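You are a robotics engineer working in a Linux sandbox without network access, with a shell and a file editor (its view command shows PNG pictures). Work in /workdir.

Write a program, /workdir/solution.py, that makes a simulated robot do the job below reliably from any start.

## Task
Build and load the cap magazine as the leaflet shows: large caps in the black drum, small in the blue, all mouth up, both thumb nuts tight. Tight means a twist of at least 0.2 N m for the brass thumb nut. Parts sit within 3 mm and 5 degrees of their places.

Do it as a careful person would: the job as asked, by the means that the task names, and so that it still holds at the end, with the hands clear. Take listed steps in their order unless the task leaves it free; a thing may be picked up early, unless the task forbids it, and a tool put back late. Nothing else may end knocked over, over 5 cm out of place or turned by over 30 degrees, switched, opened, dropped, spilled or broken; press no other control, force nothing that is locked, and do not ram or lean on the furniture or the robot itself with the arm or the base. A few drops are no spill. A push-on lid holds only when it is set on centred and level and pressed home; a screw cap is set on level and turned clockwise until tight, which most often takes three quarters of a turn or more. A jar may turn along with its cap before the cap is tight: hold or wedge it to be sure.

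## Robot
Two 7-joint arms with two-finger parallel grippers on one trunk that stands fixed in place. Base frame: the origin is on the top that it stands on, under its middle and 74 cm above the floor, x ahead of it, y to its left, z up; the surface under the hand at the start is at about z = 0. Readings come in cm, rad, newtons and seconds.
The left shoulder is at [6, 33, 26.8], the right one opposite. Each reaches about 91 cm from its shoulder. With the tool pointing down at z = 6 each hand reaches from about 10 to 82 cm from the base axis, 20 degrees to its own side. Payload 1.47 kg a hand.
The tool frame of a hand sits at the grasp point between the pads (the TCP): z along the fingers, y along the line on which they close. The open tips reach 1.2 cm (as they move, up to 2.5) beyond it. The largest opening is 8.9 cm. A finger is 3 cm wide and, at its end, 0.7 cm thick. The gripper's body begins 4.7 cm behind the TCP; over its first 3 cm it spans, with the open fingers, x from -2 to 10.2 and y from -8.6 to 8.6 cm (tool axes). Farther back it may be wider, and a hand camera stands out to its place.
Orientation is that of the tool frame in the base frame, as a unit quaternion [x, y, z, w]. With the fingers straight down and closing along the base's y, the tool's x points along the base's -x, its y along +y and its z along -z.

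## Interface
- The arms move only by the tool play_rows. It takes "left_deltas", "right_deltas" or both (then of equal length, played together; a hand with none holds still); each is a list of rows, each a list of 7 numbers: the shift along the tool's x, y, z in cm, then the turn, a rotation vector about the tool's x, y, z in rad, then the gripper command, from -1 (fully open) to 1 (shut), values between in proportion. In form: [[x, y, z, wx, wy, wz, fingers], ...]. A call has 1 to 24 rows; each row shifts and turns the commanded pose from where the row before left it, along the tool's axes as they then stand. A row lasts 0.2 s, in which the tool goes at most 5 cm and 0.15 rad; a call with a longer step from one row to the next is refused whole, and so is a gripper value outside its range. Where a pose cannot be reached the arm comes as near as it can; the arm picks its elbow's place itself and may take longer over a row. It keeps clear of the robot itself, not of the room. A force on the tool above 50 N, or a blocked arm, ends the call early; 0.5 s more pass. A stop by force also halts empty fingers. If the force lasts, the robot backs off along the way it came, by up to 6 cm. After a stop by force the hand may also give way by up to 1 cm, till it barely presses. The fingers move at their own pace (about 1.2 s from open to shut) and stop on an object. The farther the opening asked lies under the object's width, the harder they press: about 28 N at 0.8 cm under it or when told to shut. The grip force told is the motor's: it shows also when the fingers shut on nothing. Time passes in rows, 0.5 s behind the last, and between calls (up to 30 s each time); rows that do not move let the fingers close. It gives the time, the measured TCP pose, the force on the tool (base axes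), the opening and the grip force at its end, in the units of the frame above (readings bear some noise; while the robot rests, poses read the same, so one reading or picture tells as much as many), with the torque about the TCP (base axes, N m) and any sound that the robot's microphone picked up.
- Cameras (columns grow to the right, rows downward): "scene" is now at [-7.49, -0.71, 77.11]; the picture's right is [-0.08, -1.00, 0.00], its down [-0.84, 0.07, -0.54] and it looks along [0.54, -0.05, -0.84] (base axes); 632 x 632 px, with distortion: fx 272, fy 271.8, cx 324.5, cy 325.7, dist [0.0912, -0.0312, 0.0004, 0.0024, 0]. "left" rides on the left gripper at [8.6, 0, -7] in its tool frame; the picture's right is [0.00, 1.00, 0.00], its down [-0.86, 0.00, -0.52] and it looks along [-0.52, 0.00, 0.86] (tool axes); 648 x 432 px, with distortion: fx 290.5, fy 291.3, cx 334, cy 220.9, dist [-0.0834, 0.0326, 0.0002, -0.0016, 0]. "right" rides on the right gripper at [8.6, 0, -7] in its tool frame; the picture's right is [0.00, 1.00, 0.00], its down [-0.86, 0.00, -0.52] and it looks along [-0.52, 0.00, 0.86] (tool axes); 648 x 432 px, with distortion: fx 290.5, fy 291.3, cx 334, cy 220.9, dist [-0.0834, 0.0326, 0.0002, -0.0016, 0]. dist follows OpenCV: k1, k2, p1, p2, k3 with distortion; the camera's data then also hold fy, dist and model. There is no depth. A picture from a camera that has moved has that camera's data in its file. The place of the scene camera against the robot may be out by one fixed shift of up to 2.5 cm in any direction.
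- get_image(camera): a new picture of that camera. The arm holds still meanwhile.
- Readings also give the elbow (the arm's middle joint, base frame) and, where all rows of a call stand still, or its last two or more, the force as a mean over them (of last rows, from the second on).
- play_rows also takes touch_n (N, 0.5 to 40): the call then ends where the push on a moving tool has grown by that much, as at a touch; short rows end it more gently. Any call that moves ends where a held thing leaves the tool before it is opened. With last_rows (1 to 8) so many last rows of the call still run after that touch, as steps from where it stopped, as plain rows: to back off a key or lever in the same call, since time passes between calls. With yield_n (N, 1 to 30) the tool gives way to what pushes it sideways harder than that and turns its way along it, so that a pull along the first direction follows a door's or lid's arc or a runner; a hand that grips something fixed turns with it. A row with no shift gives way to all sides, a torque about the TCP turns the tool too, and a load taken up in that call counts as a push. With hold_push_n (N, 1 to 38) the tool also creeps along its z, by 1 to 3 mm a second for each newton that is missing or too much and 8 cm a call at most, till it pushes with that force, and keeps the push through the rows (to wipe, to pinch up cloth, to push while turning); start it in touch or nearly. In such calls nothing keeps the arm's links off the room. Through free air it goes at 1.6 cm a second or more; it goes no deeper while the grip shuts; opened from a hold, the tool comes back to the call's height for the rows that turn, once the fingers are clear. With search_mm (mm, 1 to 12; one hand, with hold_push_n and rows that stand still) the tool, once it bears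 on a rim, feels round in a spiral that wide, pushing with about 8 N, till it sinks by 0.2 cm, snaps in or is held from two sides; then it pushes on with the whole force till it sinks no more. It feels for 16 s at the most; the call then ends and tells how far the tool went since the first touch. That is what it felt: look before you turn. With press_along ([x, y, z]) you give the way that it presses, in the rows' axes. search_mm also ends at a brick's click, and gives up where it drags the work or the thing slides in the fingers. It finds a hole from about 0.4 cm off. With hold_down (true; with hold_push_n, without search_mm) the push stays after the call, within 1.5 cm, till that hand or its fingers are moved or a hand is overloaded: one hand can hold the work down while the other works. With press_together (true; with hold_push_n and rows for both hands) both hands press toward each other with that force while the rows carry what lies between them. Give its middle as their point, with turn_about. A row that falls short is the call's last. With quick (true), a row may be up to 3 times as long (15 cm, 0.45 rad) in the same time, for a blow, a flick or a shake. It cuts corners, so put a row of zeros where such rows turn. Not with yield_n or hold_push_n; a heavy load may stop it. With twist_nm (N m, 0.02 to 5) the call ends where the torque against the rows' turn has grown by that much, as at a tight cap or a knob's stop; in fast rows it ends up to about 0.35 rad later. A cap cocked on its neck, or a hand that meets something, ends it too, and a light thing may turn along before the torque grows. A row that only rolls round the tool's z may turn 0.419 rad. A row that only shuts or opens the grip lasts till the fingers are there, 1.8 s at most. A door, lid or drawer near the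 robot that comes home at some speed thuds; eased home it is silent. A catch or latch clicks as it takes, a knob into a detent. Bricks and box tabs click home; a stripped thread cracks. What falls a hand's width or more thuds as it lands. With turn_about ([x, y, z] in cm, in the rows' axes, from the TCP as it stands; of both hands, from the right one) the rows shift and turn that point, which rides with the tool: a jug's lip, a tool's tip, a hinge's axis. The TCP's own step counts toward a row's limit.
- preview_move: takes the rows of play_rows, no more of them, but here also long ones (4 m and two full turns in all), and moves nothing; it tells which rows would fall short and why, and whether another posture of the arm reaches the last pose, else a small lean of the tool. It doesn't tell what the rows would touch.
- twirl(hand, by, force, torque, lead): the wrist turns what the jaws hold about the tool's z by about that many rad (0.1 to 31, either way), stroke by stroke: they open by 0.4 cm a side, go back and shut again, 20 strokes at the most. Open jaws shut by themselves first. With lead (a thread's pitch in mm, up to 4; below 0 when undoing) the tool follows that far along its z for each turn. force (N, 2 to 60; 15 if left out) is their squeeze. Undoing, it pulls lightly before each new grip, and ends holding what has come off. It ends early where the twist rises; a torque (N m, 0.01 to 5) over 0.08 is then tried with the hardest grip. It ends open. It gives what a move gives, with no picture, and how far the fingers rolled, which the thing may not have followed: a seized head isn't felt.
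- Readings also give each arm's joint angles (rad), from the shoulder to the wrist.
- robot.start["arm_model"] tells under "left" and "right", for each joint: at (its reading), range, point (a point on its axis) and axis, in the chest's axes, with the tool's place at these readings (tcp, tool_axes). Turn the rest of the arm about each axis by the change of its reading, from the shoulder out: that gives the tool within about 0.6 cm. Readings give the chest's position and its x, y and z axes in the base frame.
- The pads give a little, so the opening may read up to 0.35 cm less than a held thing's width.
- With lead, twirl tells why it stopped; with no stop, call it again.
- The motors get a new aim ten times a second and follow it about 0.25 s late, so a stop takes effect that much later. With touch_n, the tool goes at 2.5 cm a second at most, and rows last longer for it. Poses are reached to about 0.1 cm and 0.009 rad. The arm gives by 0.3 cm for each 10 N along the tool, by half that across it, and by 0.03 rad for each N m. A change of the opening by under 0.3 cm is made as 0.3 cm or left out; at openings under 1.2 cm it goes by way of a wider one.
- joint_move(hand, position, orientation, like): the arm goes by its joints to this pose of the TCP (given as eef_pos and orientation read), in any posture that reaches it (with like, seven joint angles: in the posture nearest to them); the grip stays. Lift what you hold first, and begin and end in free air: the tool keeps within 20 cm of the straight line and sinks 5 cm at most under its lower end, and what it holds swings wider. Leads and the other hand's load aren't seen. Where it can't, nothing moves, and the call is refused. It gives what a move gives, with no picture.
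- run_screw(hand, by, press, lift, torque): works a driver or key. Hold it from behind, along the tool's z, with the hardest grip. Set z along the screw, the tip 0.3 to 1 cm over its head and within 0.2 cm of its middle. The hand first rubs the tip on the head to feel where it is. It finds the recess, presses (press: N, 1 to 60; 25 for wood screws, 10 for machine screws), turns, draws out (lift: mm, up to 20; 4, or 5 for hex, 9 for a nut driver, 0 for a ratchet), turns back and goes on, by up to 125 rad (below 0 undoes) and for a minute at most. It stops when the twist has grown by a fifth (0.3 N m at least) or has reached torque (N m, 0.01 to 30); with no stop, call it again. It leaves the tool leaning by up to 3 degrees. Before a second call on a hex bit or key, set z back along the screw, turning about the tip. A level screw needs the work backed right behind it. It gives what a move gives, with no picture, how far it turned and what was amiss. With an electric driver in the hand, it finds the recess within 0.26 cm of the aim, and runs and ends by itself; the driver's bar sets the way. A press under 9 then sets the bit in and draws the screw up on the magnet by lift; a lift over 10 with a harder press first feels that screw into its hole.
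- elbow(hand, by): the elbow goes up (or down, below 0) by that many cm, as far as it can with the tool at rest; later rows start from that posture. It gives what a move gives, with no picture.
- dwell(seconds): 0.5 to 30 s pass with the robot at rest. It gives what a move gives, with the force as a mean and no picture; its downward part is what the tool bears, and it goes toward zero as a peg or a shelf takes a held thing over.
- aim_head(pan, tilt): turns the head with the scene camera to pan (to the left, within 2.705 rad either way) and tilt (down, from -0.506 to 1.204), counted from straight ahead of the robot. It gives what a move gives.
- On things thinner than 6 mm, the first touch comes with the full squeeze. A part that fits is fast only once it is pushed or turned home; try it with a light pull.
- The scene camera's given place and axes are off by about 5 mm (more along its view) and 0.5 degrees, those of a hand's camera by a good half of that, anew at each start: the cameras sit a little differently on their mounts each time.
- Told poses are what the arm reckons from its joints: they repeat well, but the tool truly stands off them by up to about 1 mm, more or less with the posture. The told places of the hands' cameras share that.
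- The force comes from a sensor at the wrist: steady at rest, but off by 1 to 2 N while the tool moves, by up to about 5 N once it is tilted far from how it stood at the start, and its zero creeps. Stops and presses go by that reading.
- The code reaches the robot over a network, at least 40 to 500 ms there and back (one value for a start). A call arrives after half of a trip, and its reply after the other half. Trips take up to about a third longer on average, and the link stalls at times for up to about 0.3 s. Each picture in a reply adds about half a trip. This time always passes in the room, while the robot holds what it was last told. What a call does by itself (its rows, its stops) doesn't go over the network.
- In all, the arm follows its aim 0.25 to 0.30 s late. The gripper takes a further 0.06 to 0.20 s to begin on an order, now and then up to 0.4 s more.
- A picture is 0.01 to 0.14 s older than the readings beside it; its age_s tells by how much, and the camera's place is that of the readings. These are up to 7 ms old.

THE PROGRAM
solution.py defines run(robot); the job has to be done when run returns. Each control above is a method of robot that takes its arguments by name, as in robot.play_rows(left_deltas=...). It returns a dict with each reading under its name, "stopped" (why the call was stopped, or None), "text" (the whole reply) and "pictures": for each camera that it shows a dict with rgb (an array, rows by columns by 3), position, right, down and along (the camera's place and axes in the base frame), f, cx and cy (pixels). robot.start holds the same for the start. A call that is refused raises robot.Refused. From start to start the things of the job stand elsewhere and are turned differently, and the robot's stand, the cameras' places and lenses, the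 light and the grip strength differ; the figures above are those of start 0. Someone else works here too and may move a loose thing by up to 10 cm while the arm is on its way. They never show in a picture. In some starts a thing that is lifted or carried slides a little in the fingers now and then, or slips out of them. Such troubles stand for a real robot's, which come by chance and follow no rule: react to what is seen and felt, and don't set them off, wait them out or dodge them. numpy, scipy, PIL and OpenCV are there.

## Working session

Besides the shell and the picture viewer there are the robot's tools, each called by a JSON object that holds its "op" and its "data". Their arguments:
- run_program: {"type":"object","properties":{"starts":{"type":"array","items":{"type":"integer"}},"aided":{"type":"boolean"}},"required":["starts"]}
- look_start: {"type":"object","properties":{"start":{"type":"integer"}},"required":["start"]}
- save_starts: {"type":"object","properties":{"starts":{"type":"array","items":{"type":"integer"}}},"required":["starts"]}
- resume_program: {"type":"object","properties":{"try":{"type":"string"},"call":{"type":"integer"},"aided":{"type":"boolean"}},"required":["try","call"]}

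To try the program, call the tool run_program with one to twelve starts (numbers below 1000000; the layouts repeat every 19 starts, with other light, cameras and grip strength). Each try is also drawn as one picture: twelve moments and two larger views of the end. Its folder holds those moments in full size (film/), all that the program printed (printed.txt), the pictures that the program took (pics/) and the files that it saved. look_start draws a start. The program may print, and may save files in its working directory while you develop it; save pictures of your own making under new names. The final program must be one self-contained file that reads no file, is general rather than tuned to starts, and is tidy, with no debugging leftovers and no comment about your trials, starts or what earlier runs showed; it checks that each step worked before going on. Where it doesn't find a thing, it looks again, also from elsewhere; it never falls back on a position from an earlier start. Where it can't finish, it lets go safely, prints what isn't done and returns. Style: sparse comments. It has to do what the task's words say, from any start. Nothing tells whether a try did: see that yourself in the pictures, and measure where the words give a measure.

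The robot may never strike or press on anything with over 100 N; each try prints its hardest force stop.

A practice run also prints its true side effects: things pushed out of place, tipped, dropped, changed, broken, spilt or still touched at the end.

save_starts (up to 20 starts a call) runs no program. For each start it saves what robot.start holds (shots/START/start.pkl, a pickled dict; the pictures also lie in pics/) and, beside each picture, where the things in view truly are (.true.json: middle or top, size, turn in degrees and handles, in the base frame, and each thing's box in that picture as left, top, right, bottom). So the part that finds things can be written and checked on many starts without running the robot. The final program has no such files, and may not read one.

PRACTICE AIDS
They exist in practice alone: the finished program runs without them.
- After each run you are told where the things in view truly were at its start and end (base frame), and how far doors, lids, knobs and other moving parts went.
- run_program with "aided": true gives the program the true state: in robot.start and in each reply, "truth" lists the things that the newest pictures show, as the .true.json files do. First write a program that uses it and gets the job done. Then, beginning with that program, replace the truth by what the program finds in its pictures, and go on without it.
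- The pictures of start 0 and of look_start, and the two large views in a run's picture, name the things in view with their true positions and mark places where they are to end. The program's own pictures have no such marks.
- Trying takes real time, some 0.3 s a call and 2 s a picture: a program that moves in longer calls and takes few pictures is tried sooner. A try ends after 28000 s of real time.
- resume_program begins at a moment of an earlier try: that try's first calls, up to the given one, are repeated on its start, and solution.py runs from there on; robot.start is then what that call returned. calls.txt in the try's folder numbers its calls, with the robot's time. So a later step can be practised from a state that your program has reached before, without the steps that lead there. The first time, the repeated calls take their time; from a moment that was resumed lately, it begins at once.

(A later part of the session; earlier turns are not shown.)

```bash
cd /workdir && cat src/a_geometry.py src/b_parts.py src/e_arm.py
```

```text
"""Builds and loads the cap magazine: drums, caps, cover, thumb nuts. Lengths in cm, angles in rad."""
import itertools
from collections import Counter
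from contextlib import contextmanager
from dataclasses import dataclass
from functools import cached_property, partial

import cv2
import numpy as np
from scipy.optimize import least_squares
from scipy.spatial.transform import Rotation

UP = np.array([0.0, 0.0, 1.0])


def unit(v):
    return v / (np.linalg.norm(v, axis=-1, keepdims=True) + 1e-12)


def dot(a, b):
    return (a * b).sum(-1)


def cross(a, b):
    return a[..., [1, 2, 0]] * b[..., [2, 0, 1]] - a[..., [2, 0, 1]] * b[..., [1, 2, 0]]


def wrap(angle, period=2 * np.pi):
    return (angle + period / 2) % period - period / 2


def ramp(value, low, high):
    return np.clip((value - low) / (high - low), 0, 1)


def frame(at=(0, 0, 0), turn=(0, 0, 0)):
    """Poses (4 x 4) from places and rotation vectors."""
    at, turn = np.broadcast_arrays(np.asarray(at, float), np.asarray(turn, float))
    pose = np.zeros(at.shape[:-1] + (4, 4))
    pose[..., :3, :3] = Rotation.from_rotvec(turn.reshape(-1, 3).copy()).as_matrix().reshape(at.shape + (3,))
    pose[..., :3, 3] = at
    pose[..., 3, 3] = 1
    return pose


def yawed(angle):
    return frame(turn=np.multiply.outer(angle, UP))


def pitched(angle):
    return frame(turn=np.multiply.outer(angle, (0, 1, 0)))


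def raised(pose, height):
    return frame(np.multiply.outer(height, UP)) @ pose


def place_of(pose):
    return pose[..., :3, 3]


def turn_of(pose):
    return Rotation.from_matrix(pose[..., :3, :3]).as_rotvec()


def yaw_of(pose):
    return np.arctan2(-pose[..., 0, 1], pose[..., 1, 1])


def apart(a, b):
    """Distance over the table between two poses."""
    return np.linalg.norm((place_of(a) - place_of(b))[..., :2], axis=-1)


def carried(pose, points):
    return np.asarray(points, float) @ np.swapaxes(pose[..., :3, :3], -1, -2) + pose[..., None, :3, 3]


def box(xs, ys, zs):
    return np.array(list(itertools.product(xs, ys, zs)), float)


def lathe(*profile, at=(0, 0), sides=36):
    """Points of a round body from its (radius, height) pairs."""
    a = np.arange(sides) * 2 * np.pi / sides
    return np.vstack([np.c_[at[0] + r * np.cos(a), at[1] + r * np.sin(a), np.full(sides, z)] for r, z in profile])


def slab(half_x, half_y, corner, *heights):
    """Points of a plate with round corners."""
    centres = itertools.product((corner - half_x, half_x - corner), (corner - half_y, half_y - corner))
    return np.vstack([lathe(*[(corner, z) for z in heights], at=at) for at in centres])


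# The things of the job. Each has its origin in the middle of its foot.

@dataclass(frozen=True, eq=False)
class Kind:
    name: str
    tint: str
    body: np.ndarray        # the convex piece that shows in that tint
    edges: tuple            # convex outlines for a fine fit
    solids: tuple           # prisms to keep clear of: half x, half y, corner radius, top
    count: int = 1
    period: float = 0.0     # turn after which it looks the same, 0 if round
    width: float = 0.0      # where it is gripped
    floor: float = 0.0      # height of the finger tips over its foot
    clear: float = 0.55     # least score of a fine fit
    under: tuple = ()       # inner outlines that show from below

    @property
    def height(self):
        return max(solid[3] for solid in self.solids)

    @cached_property
    def radius(self):
        return np.linalg.norm(self.body[:, :2], axis=1).max()

    @cached_property
    def shell(self):
        """Points over its foot and around its rim."""
        if not self.period:
            return self.body[::3]
        half_x, half_y, corner, top = self.solids[0]
        grid = box(np.arange(-12, 12.1, 1.5), np.arange(-12, 12.1, 1.5), (0,))
        inside = np.linalg.norm(np.maximum(abs(grid[:, :2]) - (half_x, half_y), 0), axis=1) < corner
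        rim = np.unique(slab(half_x + corner, half_y + corner, corner, 0, top).round(3), axis=0)
        return np.vstack([grid[inside], rim[::3]])


BASE_TOP, DISC_TOP, POST_TOP, STUD_TOP = 1.4, 1.4, 4.1, 5.6
POST_OFFSET, POCKET_RING, NUT_FOOT, NUT_RUN = 5.6, 3.6, 4.6, 0.85
POCKETS = yawed(np.radians([90, 30, 150, -30, -150, -90])) @ frame((POCKET_RING, 0, 0))
SCREWS = box((-5.2, 5.2), (-11.6, 11.6), (BASE_TOP,))
LABELS = box((-5.6, 5.6), (-POST_OFFSET, POST_OFFSET), (BASE_TOP,))


def cap(name, radius, height, floor):
    dome = [(radius * np.sin(a), radius * (1 - np.cos(a))) for a in (0.4, 0.8, 1.2, np.pi / 2)]
    body = lathe(*dome, (radius, height))
    return Kind(name, "copper", body, (body, lathe((0.78 * radius, height))), ((0, 0, radius, height),),
                count=6, width=2 * radius, floor=floor)


def drum(name, tint, pocket):
    body = lathe((4.9, 0), (4.9, DISC_TOP), sides=60)
    pockets = [lathe((pocket, DISC_TOP), at=at[:2]) for at in place_of(POCKETS)]
    return Kind(name, tint, body, (body, *pockets), ((0, 0, 4.9, DISC_TOP), (0, 0, 1.3, 2.6)),
                period=np.pi / 3, width=2.6, floor=1.5)


LARGE_CAP = cap("large cap", 0.8, 2.0, 0.8)
SMALL_CAP = cap("small cap", 0.65, 1.6, 0.65)
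BLACK_DRUM = drum("black drum", "dark", 0.9)
BLUE_DRUM = drum("blue drum", "blue", 0.75)
KNOB = lathe((0.7, 0.5), (1.16, 1.5), (1.16, 2.95))
PANE = (slab(5.2, 11, 4, 0.4), *[lathe((1.05, 0.4), at=(0, y)) for y in (-9.15, 9.15)])
COVER = Kind("cover", "dark", KNOB, (*PANE, KNOB), ((1.2, 7, 4, 0.45), (0, 0, 1.2, 3.1)),
             period=np.pi, width=2.4, floor=1.2, clear=0.38)
NUT_BODY = lathe((0.9, 0), (1.35, 0.7), (1.35, 1.8))
NUT = Kind("thumb nut", "brass", NUT_BODY, (NUT_BODY, lathe((0.43, 1.8))), ((0, 0, 1.35, 1.8),),
           count=2, width=2.7, floor=0.6, under=(lathe((0.43, 0)),))
HOLDER = Kind("cap holder", "white", slab(3.8, 5.8, 0.8, 0, 1.5), (), ((3, 5, 0.8, 1.5),), count=2, period=np.pi)
BASE = Kind("base", "copper", slab(6.4, 12.8, 1.2, 0, BASE_TOP), (), ((5.2, 11.6, 1.2, BASE_TOP),), period=np.pi)
POST = lathe((0.85, BASE_TOP), (0.85, POST_TOP), (0.45, STUD_TOP))
SCREW = lathe((0.47, 0.03))
LEAFLET_LEAN, LEAFLET_DEPTH, LEAFLET_TOP = 13.4, 19.3, 26.5
LEAFLET = np.vstack([box((x,), np.linspace(-21, 21, 8), (z,)) for x, z in (
    *np.outer(np.linspace(0, 1, 7), (LEAFLET_LEAN, LEAFLET_TOP)), (LEAFLET_DEPTH, 0))])
METALS = ("copper", "brass")
DRUMS = (BLACK_DRUM, BLUE_DRUM)
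CAPS = (LARGE_CAP, SMALL_CAP)
POCKET_FLOORS = (1.7, 1.9)
LOOSE = (*DRUMS, COVER, HOLDER, NUT, *CAPS)


@dataclass(eq=False)
class Thing:
    kind: Kind
    pose: np.ndarray
    quality: float = 1.0
    disturbed: bool = True      # it may have been dropped or set down, and so may lean

    @property
    def middle(self):
        return carried(self.pose, [(0, 0, self.kind.height / 2)])[0]

    @property
    def bottom(self):
        return carried(self.pose, self.kind.shell)[:, 2].min()

    @property
    def upright(self):
        return self.pose[2, 2] > 0.999

    @property
    def on_table(self):
        return self.bottom < 0.2 and (self.upright or not self.kind.period)


@dataclass(eq=False)
class Seat(Thing):
    """A part's place in the magazine."""
    mouth: float = STUD_TOP     # height at which the part's foot meets its guide
    filled: bool = False
    askew: bool = False

# The robot.

SHOULDERS = {"left": np.array([6.0, 33.0, 26.8]), "right": np.array([6.0, -33.0, 26.8])}
JOINT_LOW = np.array([-2.3, -1.25, -1.0, -0.5, -2.6, 0.3, -2.85])
JOINT_HIGH = np.array([2.9, 1.9, 1.0, 3.1, 2.6, 2.5, 2.85])
CAMERA = np.array([8.6, 0.0, -7.0])
OPEN = 8.8
PAD = 1.5
# Prisms: x, y, yaw, half x, half y, corner radius, bottom, top.
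MAST = np.array([(0, 0, 0, 0, 0, 5.2, 0, 5.5), (-2, 0, 0, 8.8, 2, 0.9, 5, 11), (-1.5, 0, 0, 1, 0, 2.7, 5, 24),
                 (-5, 0, 0, 2, 0, 3, 24, 46), (-8, 0, 0, 2, 0, 3.5, 46, 70), (-8, 0, 0, 2, 3, 7, 68, 90)], float)
COLUMNS = np.array([(x, y, 0, 0, 0, *size) for x, y, _ in SHOULDERS.values()
                    for size in ((6.4, 0, 1.5), (5.3, 0, 17), (7.5, 17, 34))], float)
KEEP_OUT = np.vstack([MAST, COLUMNS, [(x + ahead, y, 0, 0, 0, 6.95, 3.05, 11)
                                      for x, y, _ in SHOULDERS.values() for ahead in (1.7, -3.2)]])


class Trouble(Exception):
    """A step went wrong in a way that another attempt may put right."""


class Refusal(Trouble):
    """The robot would not do what was asked, and has not moved."""


def unhindered(stopped):
    if stopped:
        raise Trouble(stopped)


def hand_down(yaw=0.0, tilt=0.0):
    """Fingers down; the camera is toward the robot at yaw 0 and sinks as the tilt grows."""
    return yawed(yaw) @ pitched(np.pi - np.asarray(tilt, float))


def tip_length(width):
    return np.interp(width, (2.2, 3.1, 4.4, 6.7, 8.9), (2.51, 2.47, 2.35, 1.96, 1.22))


def finger_clouds(width):
    """Convex pieces of the gripper that its own camera sees, in the tool frame."""
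    half, tip = width / 2, tip_length(width)
    clouds = [box((-2.1, 2.1), (-4.4, 4.4), (-4.9, -7))]
    for s in (-1, 1):
        clouds += [box((-PAD, PAD), (s * half, s * (half + 0.65)), (tip, tip - 4.3)),
                   box((-1, 1), (s * half, s * (half + 1.2)), (tip - 1.2, tip - 4.3)),
                   np.r_[box((-PAD, PAD), (s * half, s * (half + 1.6)), (tip - 3.9, tip - 5.3)),
                         box((-PAD, PAD), (s * 1.2, s * 3), (-6.5,))],
                   np.r_[box((-0.8, 0.8), (s * half, s * (half + 1.6)), (tip - 4.4,)),
                         box((-0.8, 0.8), (s * (0.75 * half + 5.1),), (-4.2 - 0.1 * width, -5.4))]]
    return clouds


def hand_balls(width):
    """Points and balls (x, y, z, radius) that cover the hand, in the tool frame."""
    half, tip = width / 2, tip_length(width)
    side = [(x, y, tip - z, 0) for x, y, z in box(np.linspace(-PAD, PAD, 5), (half, half + 0.65), (0, 0.9))]
    side += [(x, y, tip - z, 0) for x, y, z in box((-PAD, PAD), (half, half + 0.65), (1.8, 2.8, 3.8))]
    side += [(x, half + 1.2, tip - z, 0) for x in (-1, 0, 1) for z in (1.1, 2.4)]
    side += [(x, half + 0.7, tip - 4.7, 1.0) for x in (-0.6, 0.6)]
    side += [(0, half + 2.3, -4.3, 1.1), (0, 0.75 * half + 4.1, -5.3, 1.1), (0, 2.3, -7, 2.4), (0, 1.2, -10.5, 3.2),
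             (0, 1, -14, 3.8), (0, 4.6, -15, 1.6), (-1.1, 3.9, -5.5, 1), (1.1, 3.9, -5.5, 1), (-5.3, 1.3, -8.3, 0.4)]
    middle = [(0, 0, -7, 2.3), (9.4, 0, -8.3, 2.0), (6.3, 0, -11, 1.2), (-3.8, 0, -9.9, 2.0), (0, 0, -18, 4.2),
              (0, 0, -22.5, 4.6), (0, 0, -27, 5.0)]
    return np.array(side + [(x, -y, z, r) for x, y, z, r in side] + middle)


def posture(side, poses):
    """Joint angles with the elbow up, and their slack (below 0 if out of reach)."""
    shoulder, along = SHOULDERS[side], poses[..., :3, 2]
    upper, fore = np.hypot(5.25, 29.3), np.hypot(7.75, 34.25)
    flange = place_of(poses) - 24.7 * along - shoulder
    crank = unit(cross(cross(UP, place_of(poses) - shoulder), -along))
    for _ in range(8):
        wrist = flange - 7.6 * crank
        span, out = np.linalg.norm(wrist, axis=-1), unit(wrist * (1, 1, 0))
        lean = np.arctan2(dot(wrist, out), wrist[..., 2])
        first = lean - np.arccos(np.clip((upper ** 2 + span ** 2 - fore ** 2) / (2 * upper * span), -1, 1))
        second = lean + np.arccos(np.clip((fore ** 2 + span ** 2 - upper ** 2) / (2 * fore * span), -1, 1))
        second = second + np.arctan2(7.75, 34.25)
        forearm = out * np.sin(second)[..., None] + UP * np.cos(second)[..., None]
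        across = cross(UP, out)
        hinge = unit(cross(forearm, along))
        hinge = hinge * np.sign(dot(hinge, across))[..., None]
        crank = cross(along, hinge)

    def angle(a, b, axis):
        return np.arctan2(dot(cross(a, b), axis), dot(a, b))

    sign = -1 if side == "left" else 1
    lift = first - np.arctan2(5.25, 29.3)
    joints = np.stack([sign * np.arctan2(out[..., 1], out[..., 0]), lift, 0 * lift, second - lift,
                       sign * angle(across, hinge, forearm), angle(forearm, along, hinge),
                       sign * angle(crank, poses[..., :3, 0], along)], -1)
    room = np.minimum(upper + fore - 0.8 - span, dot(flange, out) - 10)
    room = np.where(np.linalg.norm(flange - 7.6 * crank - wrist, axis=-1) < 0.2, room, -1)
    return joints, np.minimum(room / 4, np.minimum(joints - JOINT_LOW, JOINT_HIGH - joints).min(-1) / 0.3)


def placed_balls(poses, balls):
    centres = carried(poses, balls[:, :3])
    return np.concatenate([centres, np.broadcast_to(balls[:, 3:], centres.shape[:-1] + (1,))], -1)


def clearance(balls, prisms, within=5.0):
    """Least gap between each set of balls and any of the prisms, as far as it is within a distance."""
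    sets = balls.reshape(-1, *balls.shape[-2:])
    low = (sets[..., :3] - sets[..., 3:]).min(0, initial=np.inf)[:, None] - within
    high = (sets[..., :3] + sets[..., 3:]).max(0, initial=-np.inf)[:, None] + within
    reach = (np.hypot(prisms[:, 3], prisms[:, 4]) + prisms[:, 5])[:, None]
    near = (low < np.c_[prisms[:, :2] + reach, prisms[:, 7]]) & (high > np.c_[prisms[:, :2] - reach, prisms[:, 6]])
    ball, prism = np.nonzero(near.all(-1))
    x, y, yaw, half_x, half_y, corner, bottom, top = prisms[prism].astype(np.float32).T
    at_x, at_y, at_z, radius = np.moveaxis(balls.astype(np.float32), -1, 0)[..., ball]
    dx, dy = at_x - x, at_y - y
    u, v = abs(dx * np.cos(yaw) + dy * np.sin(yaw)) - half_x, abs(dy * np.cos(yaw) - dx * np.sin(yaw)) - half_y

    def outside(a, b):
        return np.hypot(np.maximum(a, 0), np.maximum(b, 0)) + np.minimum(np.maximum(a, b), 0)

    return (outside(outside(u, v) - corner, np.maximum(at_z - top, bottom - at_z)) - radius).min(-1, initial=within)


def beside(spots, prisms):
    """The distance over the table from each spot to the nearest of the prisms."""
    flat = np.array(prisms, float).reshape(-1, 8) * (1, 1, 1, 1, 1, 1, 0, 0) + (0, 0, 0, 0, 0, 0, -99, 99)
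    return clearance(np.insert(spots, 3, 0, axis=-1)[..., None, :], flat, 99.0)


def backed(poses, height):
    """Tool poses drawn back by a height: straight up, but along the tool where the robot's body is near."""
    slant = poses[..., :3, 2] * (1, 1, 0) / poses[..., 2:3, 2] * (beside(place_of(poses), KEEP_OUT) < 5)[..., None]
    return frame(np.asarray(height)[..., None] * (UP + slant)) @ poses


def line(start, end, stride, spin=None):
    """Evenly spaced poses after start up to end; spin is the turn about the vertical, which may be the long way."""
    spin = wrap(yaw_of(end) - yaw_of(start)) if spin is None else spin
    rest = turn_of(np.linalg.inv(start) @ yawed(-spin) @ end)
    shift = place_of(end) - place_of(start)
    count = max(np.linalg.norm(shift) / stride, (abs(spin) + np.linalg.norm(rest)) / min(0.14, 0.04 * stride + 0.01))
    share = np.linspace(0, 1, int(count) + 2)[1:]
    poses = yawed(share * spin) @ start @ frame(turn=np.outer(share, rest))
    poses[:, :3, 3] = place_of(start) + np.outer(share, shift)
    return poses


class Arm:
    def __init__(self, robot, side, readings):
        self.robot, self.side, self.readings = robot, side, readings
        self.model = {key: np.array(value, float) for key, value in robot.start["arm_model"][side].items()}
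        self.tool = frame(self.model["tcp"], Rotation.from_matrix(self.model["tool_axes"].T).as_rotvec())
        self.offset = self.mount = np.eye(4)
        self.opening = OPEN

    @property
    def pose(self):
        turn = Rotation.from_quat(self.readings[self.side + "_orientation"]).as_rotvec()
        return self.offset @ frame(self.readings[self.side + "_eef_pos"], turn)

    @property
    def width(self):
        return self.readings[self.side + "_width"]

    @property
    def joints(self):
        return np.array(self.readings[self.side + "_joint angles"])

    @property
    def holds(self):
        return self.width > self.opening + 0.35

    def call(self, control, **arguments):
        try:
            reply = getattr(self.robot, control)(**arguments)
        except self.robot.Refused as refusal:
            raise Refusal(f"{control} was refused: {refusal}") from refusal
        self.readings.update(reply)
        return reply.get("stopped") or next((key for key in reply if "out of reach" in key), None)

    def rows(self, poses):
        steps = np.linalg.inv(np.concatenate([[self.pose], poses[:-1]])) @ poses
        fingers = np.clip(1 - (self.opening + 0.04) / 4.44, -1, 1)
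        return np.c_[place_of(steps), turn_of(steps), np.full(len(steps), fingers)].round(6).tolist()

    def follow(self, poses, **options):
        """Plays rows through the poses; gives the reason if that was stopped."""
        rows = self.rows(poses)
        for first in range(0, len(rows), 24):
            stopped = self.call("play_rows", **{self.side + "_deltas": rows[first:first + 24]}, **options)
            if stopped:
                return stopped
        return None

    def reaches(self, goal):
        """Whether the robot will let the tool go straight to a pose."""
        preview = self.robot.preview_move(**{self.side + "_deltas": self.rows(goal[None])})
        return "fall short" not in preview["text"]

    def slide(self, goal, stride=3.0, **options):
        return self.follow(line(self.pose, goal, stride), **options)

    def lower(self, goal, stride, **options):
        """Comes down to a pose; gives the height by which it stays short."""
        drop = self.pose[2, 3] - goal[2, 3]
        self.follow(backed(goal, np.linspace(drop, 0, int(abs(drop) / stride) + 2)[1:]), **options)
        return self.pose[2, 3] - goal[2, 3]

    def feel(self, width_mm, force):
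        down = -self.pose[2, :3]
        self.follow(self.pose[None], hold_push_n=force, search_mm=width_mm, press_along=down.tolist())

    def open(self, opening):
        if abs(opening - self.width) > 0.3:
            self.grip(opening)
        self.opening = opening

    def grip(self, opening):
        self.opening = opening
        self.follow(self.pose[None])

    def swing(self, goal):
        return self.call("joint_move", hand=self.side, position=(place_of(goal) - place_of(self.offset)).tolist(),
                         orientation=Rotation.from_matrix(goal[:3, :3]).as_quat().tolist(),
                         like=posture(self.side, goal)[0].tolist())

    def chain(self, joints):
        """For joint angles: a point on each joint's axis, the axes, and the tool's pose."""
        points, axes = self.model["point"], self.model["axis"]
        links = frame(points, (joints - self.model["at"])[..., None] * axes) @ frame(-points)
        moved = frame(SHOULDERS[self.side] * UP)
        for k in range(7):
            moved = links[..., k, :, :] = moved @ links[..., k, :, :]
        return carried(links, points[:, None])[..., 0, :], dot(links[..., :3, :3], axes[:, None]), moved @ self.tool

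    def track(self, joints, poses):
        """The joint angles that rows through these poses bring about, or None if the arm can't follow."""
        path = []
        for pose in poses:
            for _ in range(2):
                points, axes, tool = self.chain(joints)
                error = np.r_[(place_of(pose) - place_of(tool)) / 100, turn_of(pose @ np.linalg.inv(tool))]
                lever = np.c_[cross(axes, place_of(tool) - points) / 100, axes]
                joints = joints + lever @ np.linalg.solve(lever.T @ lever + 1e-5 * np.eye(6), error)
            if abs(error).max() > 0.004 or (abs(joints - self.model["range"].T) < 0.08).any():
                return None
            path.append(joints)

    def drift(self, joints, pose):
        """How far the upper arm has strayed from its usual posture."""
        return abs(joints - posture(self.side, pose)[0])[:3].max()

    def arc(self, joints, goal):
        """The joint angles along a swing to a pose, or None if that would stray too far to be allowed."""
        end, slack = posture(self.side, goal)
        path = np.linspace(joints, end, int(abs(end - joints).max() / 0.04) + 12)
        places = place_of(self.chain(path)[2])
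        sag = places[[0, -1], 2].min() - places[:, 2].min()
        bulge = np.linalg.norm(places - np.linspace(places[0], places[-1], len(path)), axis=1).max()
        return path if slack > 0 and sag < 3.5 and bulge < 17 else None

    def balls(self, joints, width, load=()):
        """Balls that cover the arm, its hand and the points of a load."""
        points, axes, tool = self.chain(joints)
        upper, elbow, wrist = np.moveaxis(points, -2, 0)[2:5]
        outer, back, aside = np.moveaxis(axes, -2, 0)[3:6] * np.sign(SHOULDERS[self.side][1])
        links = [(upper, 5.5), (elbow, 5.5), (elbow + 6.3 * outer, 5.3), (wrist + 27 * back, 6),
                 (wrist + 27 * back + 6 * outer, 5.3), (wrist + 18 * back, 5), (wrist + 9 * back + 4 * aside, 5.3),
                 (wrist + 6 * aside, 5), (wrist, 5.8)]
        links = np.stack([np.insert(centre, 3, radius, axis=-1) for centre, radius in links], -2)
        hand = np.vstack([hand_balls(width), np.insert(np.reshape(load, (-1, 3)), 3, 0, axis=1)])
        return np.concatenate([placed_balls(tool, hand), links], -2)

    def prisms(self, pose):
        """The arm in a pose, as an obstacle to the other one."""
        balls = [*self.balls(posture(self.side, pose)[0], OPEN), (*SHOULDERS[self.side], 7.5)]
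        return np.array([(x, y, 0, 0, 0, r + 6, z - r - 3, z + r + 3) for x, y, z, r in balls if r > 1.5])

    def look(self):
        """A picture from the hand's camera, taken once the arm has come to rest."""
        for _ in range(3):
            before = place_of(self.pose)
            self.call("get_image", camera=self.side)
            if np.linalg.norm(place_of(self.pose) - before) < 0.22:
                break
        view = View(self.readings["pictures"][self.side])
        view.correct(self.offset, self.mount)
        view.hide([carried(self.pose, cloud) for cloud in finger_clouds(self.width)])
        return view
```

```bash
cd /workdir && cat src/f_table.py src/g_moves.py src/h_survey.py
```

```text
# What is known about the table.

WALL = 47.0


def prisms_of(kind, pose):
    x, y, z = place_of(pose)
    if pose[2, 2] > 0.999:
        return [(x, y, yaw_of(pose), *solid[:3], -1, z + solid[3]) for solid in kind.solids]
    body = carried(pose, np.vstack([kind.body, kind.shell]))
    (x, y), sides, angle = cv2.minAreaRect(body[:, :2].astype(np.float32))
    corner = min(sides) / 4
    return [(x, y, np.radians(angle), *(np.divide(sides, 2) - corner), corner, -1, body[:, 2].max())]


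class Table:
    def __init__(self, bench, leaflet):
        self.bench = bench
        self.leaflet = np.linalg.inv(bench) @ leaflet
        self.loose, self.seats = [], []
        self.spots = carried(bench, box(np.arange(-40, 45, 3.0), np.arange(-62, 63, 3.0), (0,)))
        self.bare = np.zeros(len(self.spots), bool)
        self.unseen = np.ones(len(self.spots), bool)

    @property
    def posts(self):
        return self.bench @ frame(box((0,), (-POST_OFFSET, POST_OFFSET), (0,)))

    def lay_out(self, blue_end):
        """Works out the places of all parts, in the leaflet's order."""
        posts = self.posts[::int(blue_end)]
        self.seats = [Seat(kind, raised(post, BASE_TOP)) for kind, post in zip(DRUMS, posts)]
        for kind, floor, post in zip(CAPS, POCKET_FLOORS, posts):
            pockets = sorted(raised(post @ POCKETS, floor), key=lambda pocket: apart(pocket, self.bench).round(1))
            self.seats += [Seat(kind, pocket, mouth=BASE_TOP + DISC_TOP) for pocket in pockets]
        self.seats += [Seat(COVER, raised(self.bench, POST_TOP)), *[Seat(NUT, raised(p, NUT_FOOT)) for p in posts]]

    @property
    def mounted(self):
        return [seat for seat in self.seats if seat.filled]

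    @property
    def covered(self):
        return any(seat.kind is COVER for seat in self.mounted)

    def like(self, kind):
        return [thing for thing in self.loose if thing.kind is kind]

    def missing(self, kinds, counts=lambda thing: True):
        things = [*filter(counts, self.loose), *self.mounted]
        return [kind for kind in kinds if sum(t.kind is kind for t in things) < kind.count]

    def furniture(self):
        def prism(pose, *size):
            return (*place_of(pose)[:2], yaw_of(pose), *size)

        found = [*prisms_of(BASE, self.bench), prism(self.bench @ frame((WALL + 50, 0, 0)), 50, 200, 0, -1, 200)]
        for post in self.posts:
            found += [prism(post, 0, 0, 0.8, -1, POST_TOP), prism(post, 0, 0, 0.45, -1, STUD_TOP)]
        for share in np.arange(8) / 8:
            front = share * LEAFLET_LEAN
            step = self.bench @ self.leaflet @ frame(((front + LEAFLET_DEPTH) / 2, 0, 0))
            found.append(prism(step, (LEAFLET_DEPTH - front) / 2, 21.5, 0.7, -1, (share + 0.15) * LEAFLET_TOP))
        return np.array(found)

    def obstacles(self, without=None):
        things = [t for t in self.loose + self.mounted if t is not without]
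        return np.vstack([self.furniture(), KEEP_OUT, *[prisms_of(t.kind, t.pose) for t in things]])

    def ledges(self):
        """The flat tops on which a dropped part may come to lie, highest first."""
        flat = [Thing(BASE, self.bench), *[t for t in self.loose + self.mounted if t.kind.period and t.upright]]
        return sorted((prisms_of(t.kind, t.pose)[0] for t in flat), key=lambda prism: -prism[-1])

    def floor_under(self, view, pixel):
        for ledge in self.ledges():
            if beside(view.ground(pixel, ledge[-1] + 0.7), ledge) < 0.1:
                return ledge[-1]
        return None

    def absorb(self, view):
        """Brings the list of loose things up to date from a view."""
        view.hide([carried(self.bench @ self.leaflet, LEAFLET * (1, 1.03, 1.05))])
        metal = view.open * cv2.dilate(np.float32(view.orange > 0.3), np.ones((15, 15)))
        view.hide([slab(hx + r - 0.3, hy + r - 0.3, r - 0.3, *np.linspace(low, high, 4)) + (x, y, 0)
                   for x, y, _, hx, hy, r, low, high in np.vstack([MAST[:4], COLUMNS])])
        view.open = np.maximum(view.open, metal)
        exposed = (NUT,) if self.covered else CAPS
        view.hide([carried(seat.pose, seat.kind.body) for seat in self.mounted if seat.kind in exposed])
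        whole, base = view.open.copy(), carried(self.bench, BASE.body)
        view.hide([base, *[carried(seat.pose, seat.kind.edges[0]) for seat in self.mounted]])
        view.grade()
        found = find_things(view, LOOSE, lambda pixel: 0.0)
        ledges = self.ledges()
        self.merge(view, [t for t in found if t.kind.period or beside(t.middle, ledges) > 0])
        self.note_seen(view)
        view.open = whole
        self.find_strays(view, view.shadow(base, 2))
        view.open = whole

    def find_strays(self, view, base):
        """Looks for the parts that are not on the table on top of the magazine and of other things."""
        kinds = self.missing({seat.kind: None for seat in self.seats}, lambda thing: thing.on_table)
        if not kinds:
            return
        view.open = view.open.copy()
        for seat in self.seats:
            if seat.kind in kinds and seat.kind in CAPS and not seat.filled and sits(view, seat):
                seat.filled = True
                view.hide([carried(seat.pose, seat.kind.body)])
                self.loose = [thing for thing in self.loose if not self.same_place(thing, seat)]
            if seat.kind in kinds and seat.kind is NUT and not seat.filled:
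                perched = Thing(NUT, raised(seat.pose, NUT_RUN))
                if gleams(view, NUT, perched.pose) and sits(view, perched):
                    view.hide([carried(perched.pose, NUT.body)])
                    self.merge(view, [perched])
            if seat.filled and seat.kind in DRUMS:
                base &= ~view.shadow(carried(seat.pose, seat.kind.body * (0.97, 0.97, 1)))
            if seat.filled and seat.kind.period:
                view.tints[seat.kind.tint][view.shadow(carried(seat.pose, seat.kind.body), 3)] = 0
        view.discount(base)
        if self.covered:
            view.tints["metal"] = view.tints["brass"]
        else:
            view.hide([carried(post, POST) for post in self.posts])
        view.hide([carried(t.pose, t.kind.body) for t in self.loose if t.on_table and not t.kind.period])
        self.merge(view, find_things(view, kinds, lambda pixel: self.floor_under(view, pixel)))

    def merge(self, view, found):
        for old in list(self.loose):
            rivals = [new for new in found if self.same_place(old, new)]
            if rivals:
                new = max(rivals, key=lambda thing: thing.quality)
                moved = np.linalg.norm(old.middle - new.middle) > 0.8 and new.quality > 0.45
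                if new.quality > 0.85 * old.quality or moved:
                    new.disturbed = old.disturbed or moved
                    self.loose.remove(old)
                else:
                    found = [thing for thing in found if thing is not new]
            elif self.is_gone(view, old):
                self.forget(old)
        self.loose += found

    def note_seen(self, view):
        pixels = view.project(self.spots)
        sharp = np.linalg.norm(self.spots - place_of(view.eye), axis=1) < 50
        sharp &= (self.spots - place_of(view.eye)) @ view.eye[:3, 2] > 1
        clear = view.well_open()
        self.unseen &= ~(sharp & (view.sample(clear, pixels) > 0.9))
        self.bare |= sharp & (view.sample(clear * view.tints["table"], pixels) > 0.6)

    @staticmethod
    def same_place(a, b):
        gap = np.linalg.norm((a.middle - b.middle)[:2])
        if a.kind is b.kind:
            return gap < 1.2 * a.kind.solids[0][2] + a.kind.solids[0][3] / 4 + 2 * a.kind.solids[0][0]
        return gap < (1.1 if a.kind.period or b.kind.period else 0.9 * (a.kind.radius + b.kind.radius))

    @staticmethod
    def is_gone(view, thing):
        ray = thing.middle - place_of(view.eye)
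        if np.linalg.norm(ray) > 50 or ray @ view.eye[:3, 2] < 3:
            return False
        area = view.shadow(carried(thing.pose, thing.kind.body)) & (view.well_open() > 0)
        if area.sum() < 1.5 * (thing.kind.radius * view.scale(thing.middle)) ** 2:
            return False
        return view.tints[thing.kind.tint][area].mean() < 0.3

    def doubt(self, place, reach):
        """Has the table around a place looked at again."""
        self.unseen |= np.linalg.norm((self.spots - place)[:, :2], axis=1) < reach

    def forget(self, thing):
        if thing in self.loose:
            self.loose.remove(thing)
        self.doubt(thing.middle, 14)


# Getting about.

SPINS = np.arange(24) * np.pi / 12
LIFT = 4.2


class Mover:
    """Moves one arm at a time over the table while the other one is parked."""

    def __init__(self, robot):
        self.robot = robot
        self.readings = dict(robot.start)
        self.arms = [Arm(robot, side, self.readings) for side in SHOULDERS]
        self.active = None
        self.table = None
        self.berths, self.troubles = {}, []
        self.barred = []        # tool poses that turned out to be out of reach

    @contextmanager
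    def attempt(self):
        """Ends a block at a trouble, which is noted."""
        try:
            yield
        except Trouble as trouble:
            self.troubles.append(str(trouble))

    def other(self, arm):
        return self.arms[1 - self.arms.index(arm)]

    @staticmethod
    def folded(arm, outward):
        bearing = outward * np.sign(SHOULDERS[arm.side][1])
        return frame(SHOULDERS[arm.side] * (1, 1, 0)) @ yawed(bearing) @ frame((31, 0, 39)) @ hand_down(np.pi)

    def parking(self, arm):
        """A pose in which an arm is out of the other's way, and the room that it takes there."""
        if arm not in self.berths:
            walls = np.vstack([self.table.furniture(), MAST])
            poses = [self.folded(arm, outward) for outward in (1.1, 0.5, 0.0)]
            pose = next((p for p in poses if self.gaps(arm, posture(arm.side, p)[0], OPEN, walls) > 4), poses[-1])
            self.berths[arm] = pose, arm.prisms(pose)
        return self.berths[arm]

    def park(self):
        self.go(self.active, self.parking(self.active)[0])

    def use(self, arm):
        if self.active not in (arm, None):
            self.park()
        self.active = arm

    def obstacles(self, arm, without=None):
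        return np.vstack([self.table.obstacles(without), self.parking(self.other(arm))[1]])

    @staticmethod
    def gaps(arm, joints, width, obstacles, load=(), skim=False):
        """The room around the arm at these joint angles; with skim, what it stays just above doesn't count."""
        balls = arm.balls(joints, width, load)
        lowest = balls[..., 2] - balls[..., 3]
        if skim:
            obstacles = obstacles[obstacles[:, 7] > lowest.min() - 0.08]
        return np.minimum(clearance(balls, obstacles), (lowest + (balls[..., 3] == 0)).min(-1))

    def strain(self, arm, poses, width, obstacles, rise=0.0):
        """What it costs to come down to each pose; infinite where that can't be done."""
        cost = np.zeros(len(poses))
        for lifted in {0.0, rise}:
            joints, slack = posture(arm.side, backed(poses, lifted))
            for barred in self.barred:
                cost += 15 * np.exp(-(((backed(poses, lifted) - barred) * (4, 4, 4, 1)) ** 2).sum((1, 2)))
            cost += np.where(slack > 0, 0.6 * (1 - np.clip(slack, 0, 1)) ** 2, np.inf)
            cost += 6 * ramp(abs(joints[:, 0]), 1.2, 1.7)
            able = np.isfinite(cost)
            if able.any():
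                gap = self.gaps(arm, joints[able], width, obstacles, skim=True)
                cost[able] += np.where(gap > 0.05, 4 * (1 - np.clip(gap / 0.9, 0, 1)) ** 2, np.inf)
        return cost

    def travel(self, arm, poses):
        """Roughly the seconds that it takes to get to each pose."""
        start = arm.pose if self.active in (arm, None) else self.parking(arm)[0]
        roll = abs(posture(arm.side, poses)[0][..., 6] - posture(arm.side, start)[0][6])
        change = 4.0 * (self.active not in (arm, None))
        return np.linalg.norm(place_of(poses) - place_of(start), axis=-1) / 25 + roll + change

    def ways(self, arm, start, goal, by_rows):
        """Lists of legs (end, spin) to try, the better ones first; a leg without a spin is a swing by the joints."""
        def level(pose, height):
            return raised(pose, max(0.0, height - pose[2, 3]))

        top = max(start[2, 3], goal[2, 3])
        heights = [0, *(top + np.array([0, 1.5, 3, 6, 10])), *[h for h in (24, 32, 39) if h > top + 12]]
        short = wrap(yaw_of(goal) - yaw_of(start))
        manners = [(short, short - 2 * np.pi * np.sign(short)), (None,)]
        for spins in manners if by_rows else manners[::-1]:
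            for height, spin in itertools.product(heights, spins):
                yield [(level(start, height), 0.0), (level(goal, height), spin), (goal, 0.0)]
        for bearing, height, first, last in itertools.product((0.0, -0.5), (39, 22), (0, 14, 30), (0, 14, 30)):
            hub = raised(self.folded(arm, bearing), height - 39)
            yield [(level(start, first), 0.0), (hub, None), (level(goal, last), None), (goal, 0.0)]

    def way(self, arm, goal, load, refused):
        """The legs (start, end, spin) of a way that is as clear as a margin asks, or else as its ends are."""
        obstacles, width = self.obstacles(arm), max(arm.width, arm.opening)
        ends = self.gaps(arm, np.array([arm.joints, posture(arm.side, goal)[0]]), width, obstacles, load).min()
        by_rows = dot(arm.pose[:3, 2], goal[:3, 2]) > 0.6 and (len(load) > 0 or self.travel(arm, goal) < 0.7)
        for share, way in itertools.product((1.0, 0.45), self.ways(arm, arm.pose, goal, by_rows)):
            legs, start, joints = [], arm.pose, arm.joints
            for end, spin in way:
                if np.allclose(start, end, atol=0.01):
                    continue
                if spin is None and (len(refused) > 2 or any(np.allclose(end, to, atol=2) for to in refused)):
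                    break
                path = arm.arc(joints, end) if spin is None else arm.track(joints, line(start, end, 1.2, spin))
                margin = min(share * (1.8 if spin is None else 1.1), ends - 0.15)
                if path is None or arm.drift(path[-1], end) > max(0.7, arm.drift(joints, start) + 0.15):
                    break
                if self.gaps(arm, path, width, obstacles, load).min() < margin:
                    break
                legs.append((start, end, spin))
                start, joints = end, path[-1]
            else:
                return legs
        self.barred.append(goal)
        raise Trouble("there is no free way")

    def go(self, arm, goal, load=(), refused=()):
        """Moves the tool, and the points of a load given in its frame, to a pose."""
        self.use(arm)
        for swings, legs in itertools.groupby(self.way(arm, goal, load, refused), lambda leg: leg[2] is None):
            if swings:
                for _, end, _ in legs:
                    try:
                        unhindered(arm.swing(end))
                    except Refusal:
                        return self.go(arm, goal, load, (*refused, end))
            else:
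                poses = np.concatenate([line(a, b, 3.5 if len(load) else 4.5, spin) for a, b, spin in legs])
                unhindered(arm.follow(np.concatenate([poses, poses[-1:]])))
        if np.linalg.norm(place_of(arm.pose) - place_of(goal)) > 1.0:
            self.barred.append(goal)
            raise Trouble("the arm fell short")

    def lookout(self, arms, target, distance, roll, slant):
        """An arm and its pose for looking down at a target from a distance."""
        options = []
        for arm, tilt in itertools.product(arms, (-0.35, 0.0, -0.6, 0.3)):
            poses = frame(target) @ hand_down(SPINS, tilt) @ frame(-CAMERA - distance * np.array([-0.45, 0, 0.89]))
            cost = self.strain(arm, poses, OPEN, self.obstacles(arm)) + 2.5 * abs(tilt - slant)
            joints = posture(arm.side, poses)[0]
            cost += 5 * (self.gaps(arm, joints, OPEN, self.obstacles(arm)) < 2.5)
            if roll is None:
                cost += 0.3 * self.travel(arm, poses)
            else:
                cost += 3 * abs(joints[:, 6] - roll)
            options.append((cost.min(), arm, poses[cost.argmin()]))
        cost, arm, pose = min(options, key=lambda option: option[0])
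        if not np.isfinite(cost):
            raise Trouble("there is no place to look from")
        return arm, pose

# Getting to know the table.

class Surveyor(Mover):

    def fold_arms(self):
        for arm in self.arms:
            goal = self.folded(arm, 0.0)
            try:
                arm.swing(goal)
            except Refusal:
                arm.slide(frame(place_of(goal)) @ hand_down(yaw_of(arm.pose)), 4.5)
                arm.swing(goal)

    def find_bench(self):
        for aim in (None, (0.0, 1.0), (0.5, 0.9), (-0.5, 0.9), (0.0, 0.7)):
            if aim:
                self.robot.aim_head(pan=aim[0], tilt=aim[1])
            view = View(self.robot.get_image(camera="scene")["pictures"]["scene"])
            view.grade()
            base = find_base(view)
            found = None if base is None else find_leaflet(view, base)
            if found:
                return Table(*found)
        raise Trouble("the base and the leaflet are not to be seen")

    def calibrate_cameras(self):
        """Looks at the base's screws with each hand from several sides; gives the views."""
        table, views, sights = self.table, [], []
        arms = sorted(self.arms, key=lambda a: -np.linalg.norm(SHOULDERS[a.side] - place_of(table.bench)))
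        self.active = arms[1]
        for arm in arms:
            good = 0
            for roll, distance in ((2.2, 27), (0.0, 22), (-2.2, 30), (-1.1, 24), (1.1, 24), (0.0, 32)):
                view = self.view_of([arm], place_of(table.bench), distance, roll)
                if view is None:
                    continue
                ways = np.vstack([slides(2.5, 0.05), (0, 0, 0.6, 0, 0, 0)])
                bench, score, _ = view.fit(table.bench, [BASE.body], ways, view.orange)
                screws = find_screws(view, bench) if score > 0.35 else []
                sights += [(arm.side, view, index, view.project(place)) for index, place in screws]
                views.append((arm, view))
                good += len(screws) > 2
                if screws:
                    table.bench = raised(bench, -bench[2, 3])
                if good == 3:
                    break
            if good < 2:
                raise Trouble(f"the {arm.side} camera does not see the base's screws")
        table.bench, fixes, error = calibrate(sights, table.bench)
        if error > 0.8:
            raise Trouble("the cameras do not agree on the base")
        for arm, view in views:
            arm.offset, arm.mount = fixes[arm.side]
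            view.correct(arm.offset, arm.mount)
        return [view for _, view in views]

    def read_labels(self, views):
        """The sign of the base's y at the end that the blue label marks."""
        blue = np.zeros(len(LABELS))
        for view, (index, label) in itertools.product(views, enumerate(LABELS)):
            pixels = view.project(carried(self.table.bench, label + box((-0.3, 0, 0.3), np.linspace(-1, 1, 7), (0,))))
            colour = view.sample(view.colour, pixels)
            blue[index] += ((colour[:, 2] - colour[:, 0] > 0.5) * view.sample(view.open, pixels)).sum()
        if blue.max() < 5:
            raise Trouble("the labels on the base are not to be seen")
        return np.sign(LABELS[blue.argmax(), 1])

    def view_of(self, arms, target, distance, roll=None, slant=-0.3):
        """A picture of a place from a distance, or None if no hand gets there."""
        with self.attempt():
            arm, pose = self.lookout(arms, target, distance, roll, slant)
            self.use(arm)
            arm.open(OPEN)
            self.go(arm, pose)
            return arm.look()
        return None

    def search(self, kinds, around, looks):
        """Looks over the parts of the table not seen yet, nearest first, until no thing of these kinds is missing."""
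        table = self.table
        table.unseen &= beside(table.spots, table.furniture()) > 1.5
        table.unseen &= clearance(np.insert(table.spots, 3, 0, axis=1)[:, None], np.vstack([MAST, COLUMNS])) > 1.5
        for _ in range(looks):
            if not table.missing(kinds) or not table.unseen.any():
                break
            spots = table.spots[table.unseen]
            crowd = (np.linalg.norm(spots[:, None] - spots, axis=-1) < 12).sum(1)
            first = spots[(np.linalg.norm((spots - around)[:, :2], axis=1) - 3 * np.sqrt(crowd)).argmin()]
            table.unseen &= np.linalg.norm(table.spots - first, axis=1) > 4
            view = self.view_of(self.arms, first, 33)
            if view:
                table.absorb(view)

    def locate(self, seat, near):
        """Looks from several sides for a drum or the cover, which may have fallen onto something or into its seat."""
        table, kind = self.table, seat.kind
        for _ in range(2):
            views = list(filter(None, (self.view_of([self.active], near, 25, roll) for roll in (-1.8, 0.0, 1.8))))
            if len(views) < 2:
                return
            for view in views:
                table.absorb(view)
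            thing = find_leaning(views, kind, near)
            if thing.quality > 0.5 and apart(thing.pose, frame(near)) < 7:
                break
            near = place_of(thing.pose) * (1, 1, 0)
        if thing.quality > 0.5:
            seat.filled = abs(thing.pose - seat.pose)[:3, 2:].max() < 0.25 and any(sits(view, seat) for view in views)
            table.loose = [other for other in table.loose if other.kind is not kind] + [thing] * (not seat.filled)

    def seek(self, seat):
        """Looks for the parts for a seat whose place is not known; tells whether one is needed and at hand."""
        table, kind, near = self.table, seat.kind, place_of(self.active.pose) * (1, 1, 0)
        if kind.period and table.missing([kind], lambda thing: thing.on_table):
            self.locate(seat, near)
        base = place_of(table.bench)
        for target, distance, roll in ((near, 24, None), (base, 24, -1.6), (near, 30, 0.0), (base, 24, 1.6)):
            view = table.missing([kind]) and self.view_of([self.active], target, distance, roll)
            if view:
                table.absorb(view)
        self.search([kind], near, 4)
        if table.missing([kind]) and not table.like(kind):
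            table.doubt(near, 200)
            self.search([kind], near, 24)
        return not seat.filled and bool(table.like(kind))

    def survey(self):
        self.fold_arms()
        self.table = table = self.find_bench()
        views = self.calibrate_cameras()
        for view in views:
            table.absorb(view)
        self.search(LOOSE, carried(table.bench, [(-8, 0, 0)])[0], 14)
        table.lay_out(self.read_labels(views))
        for thing in table.loose:
            thing.disturbed = False
```

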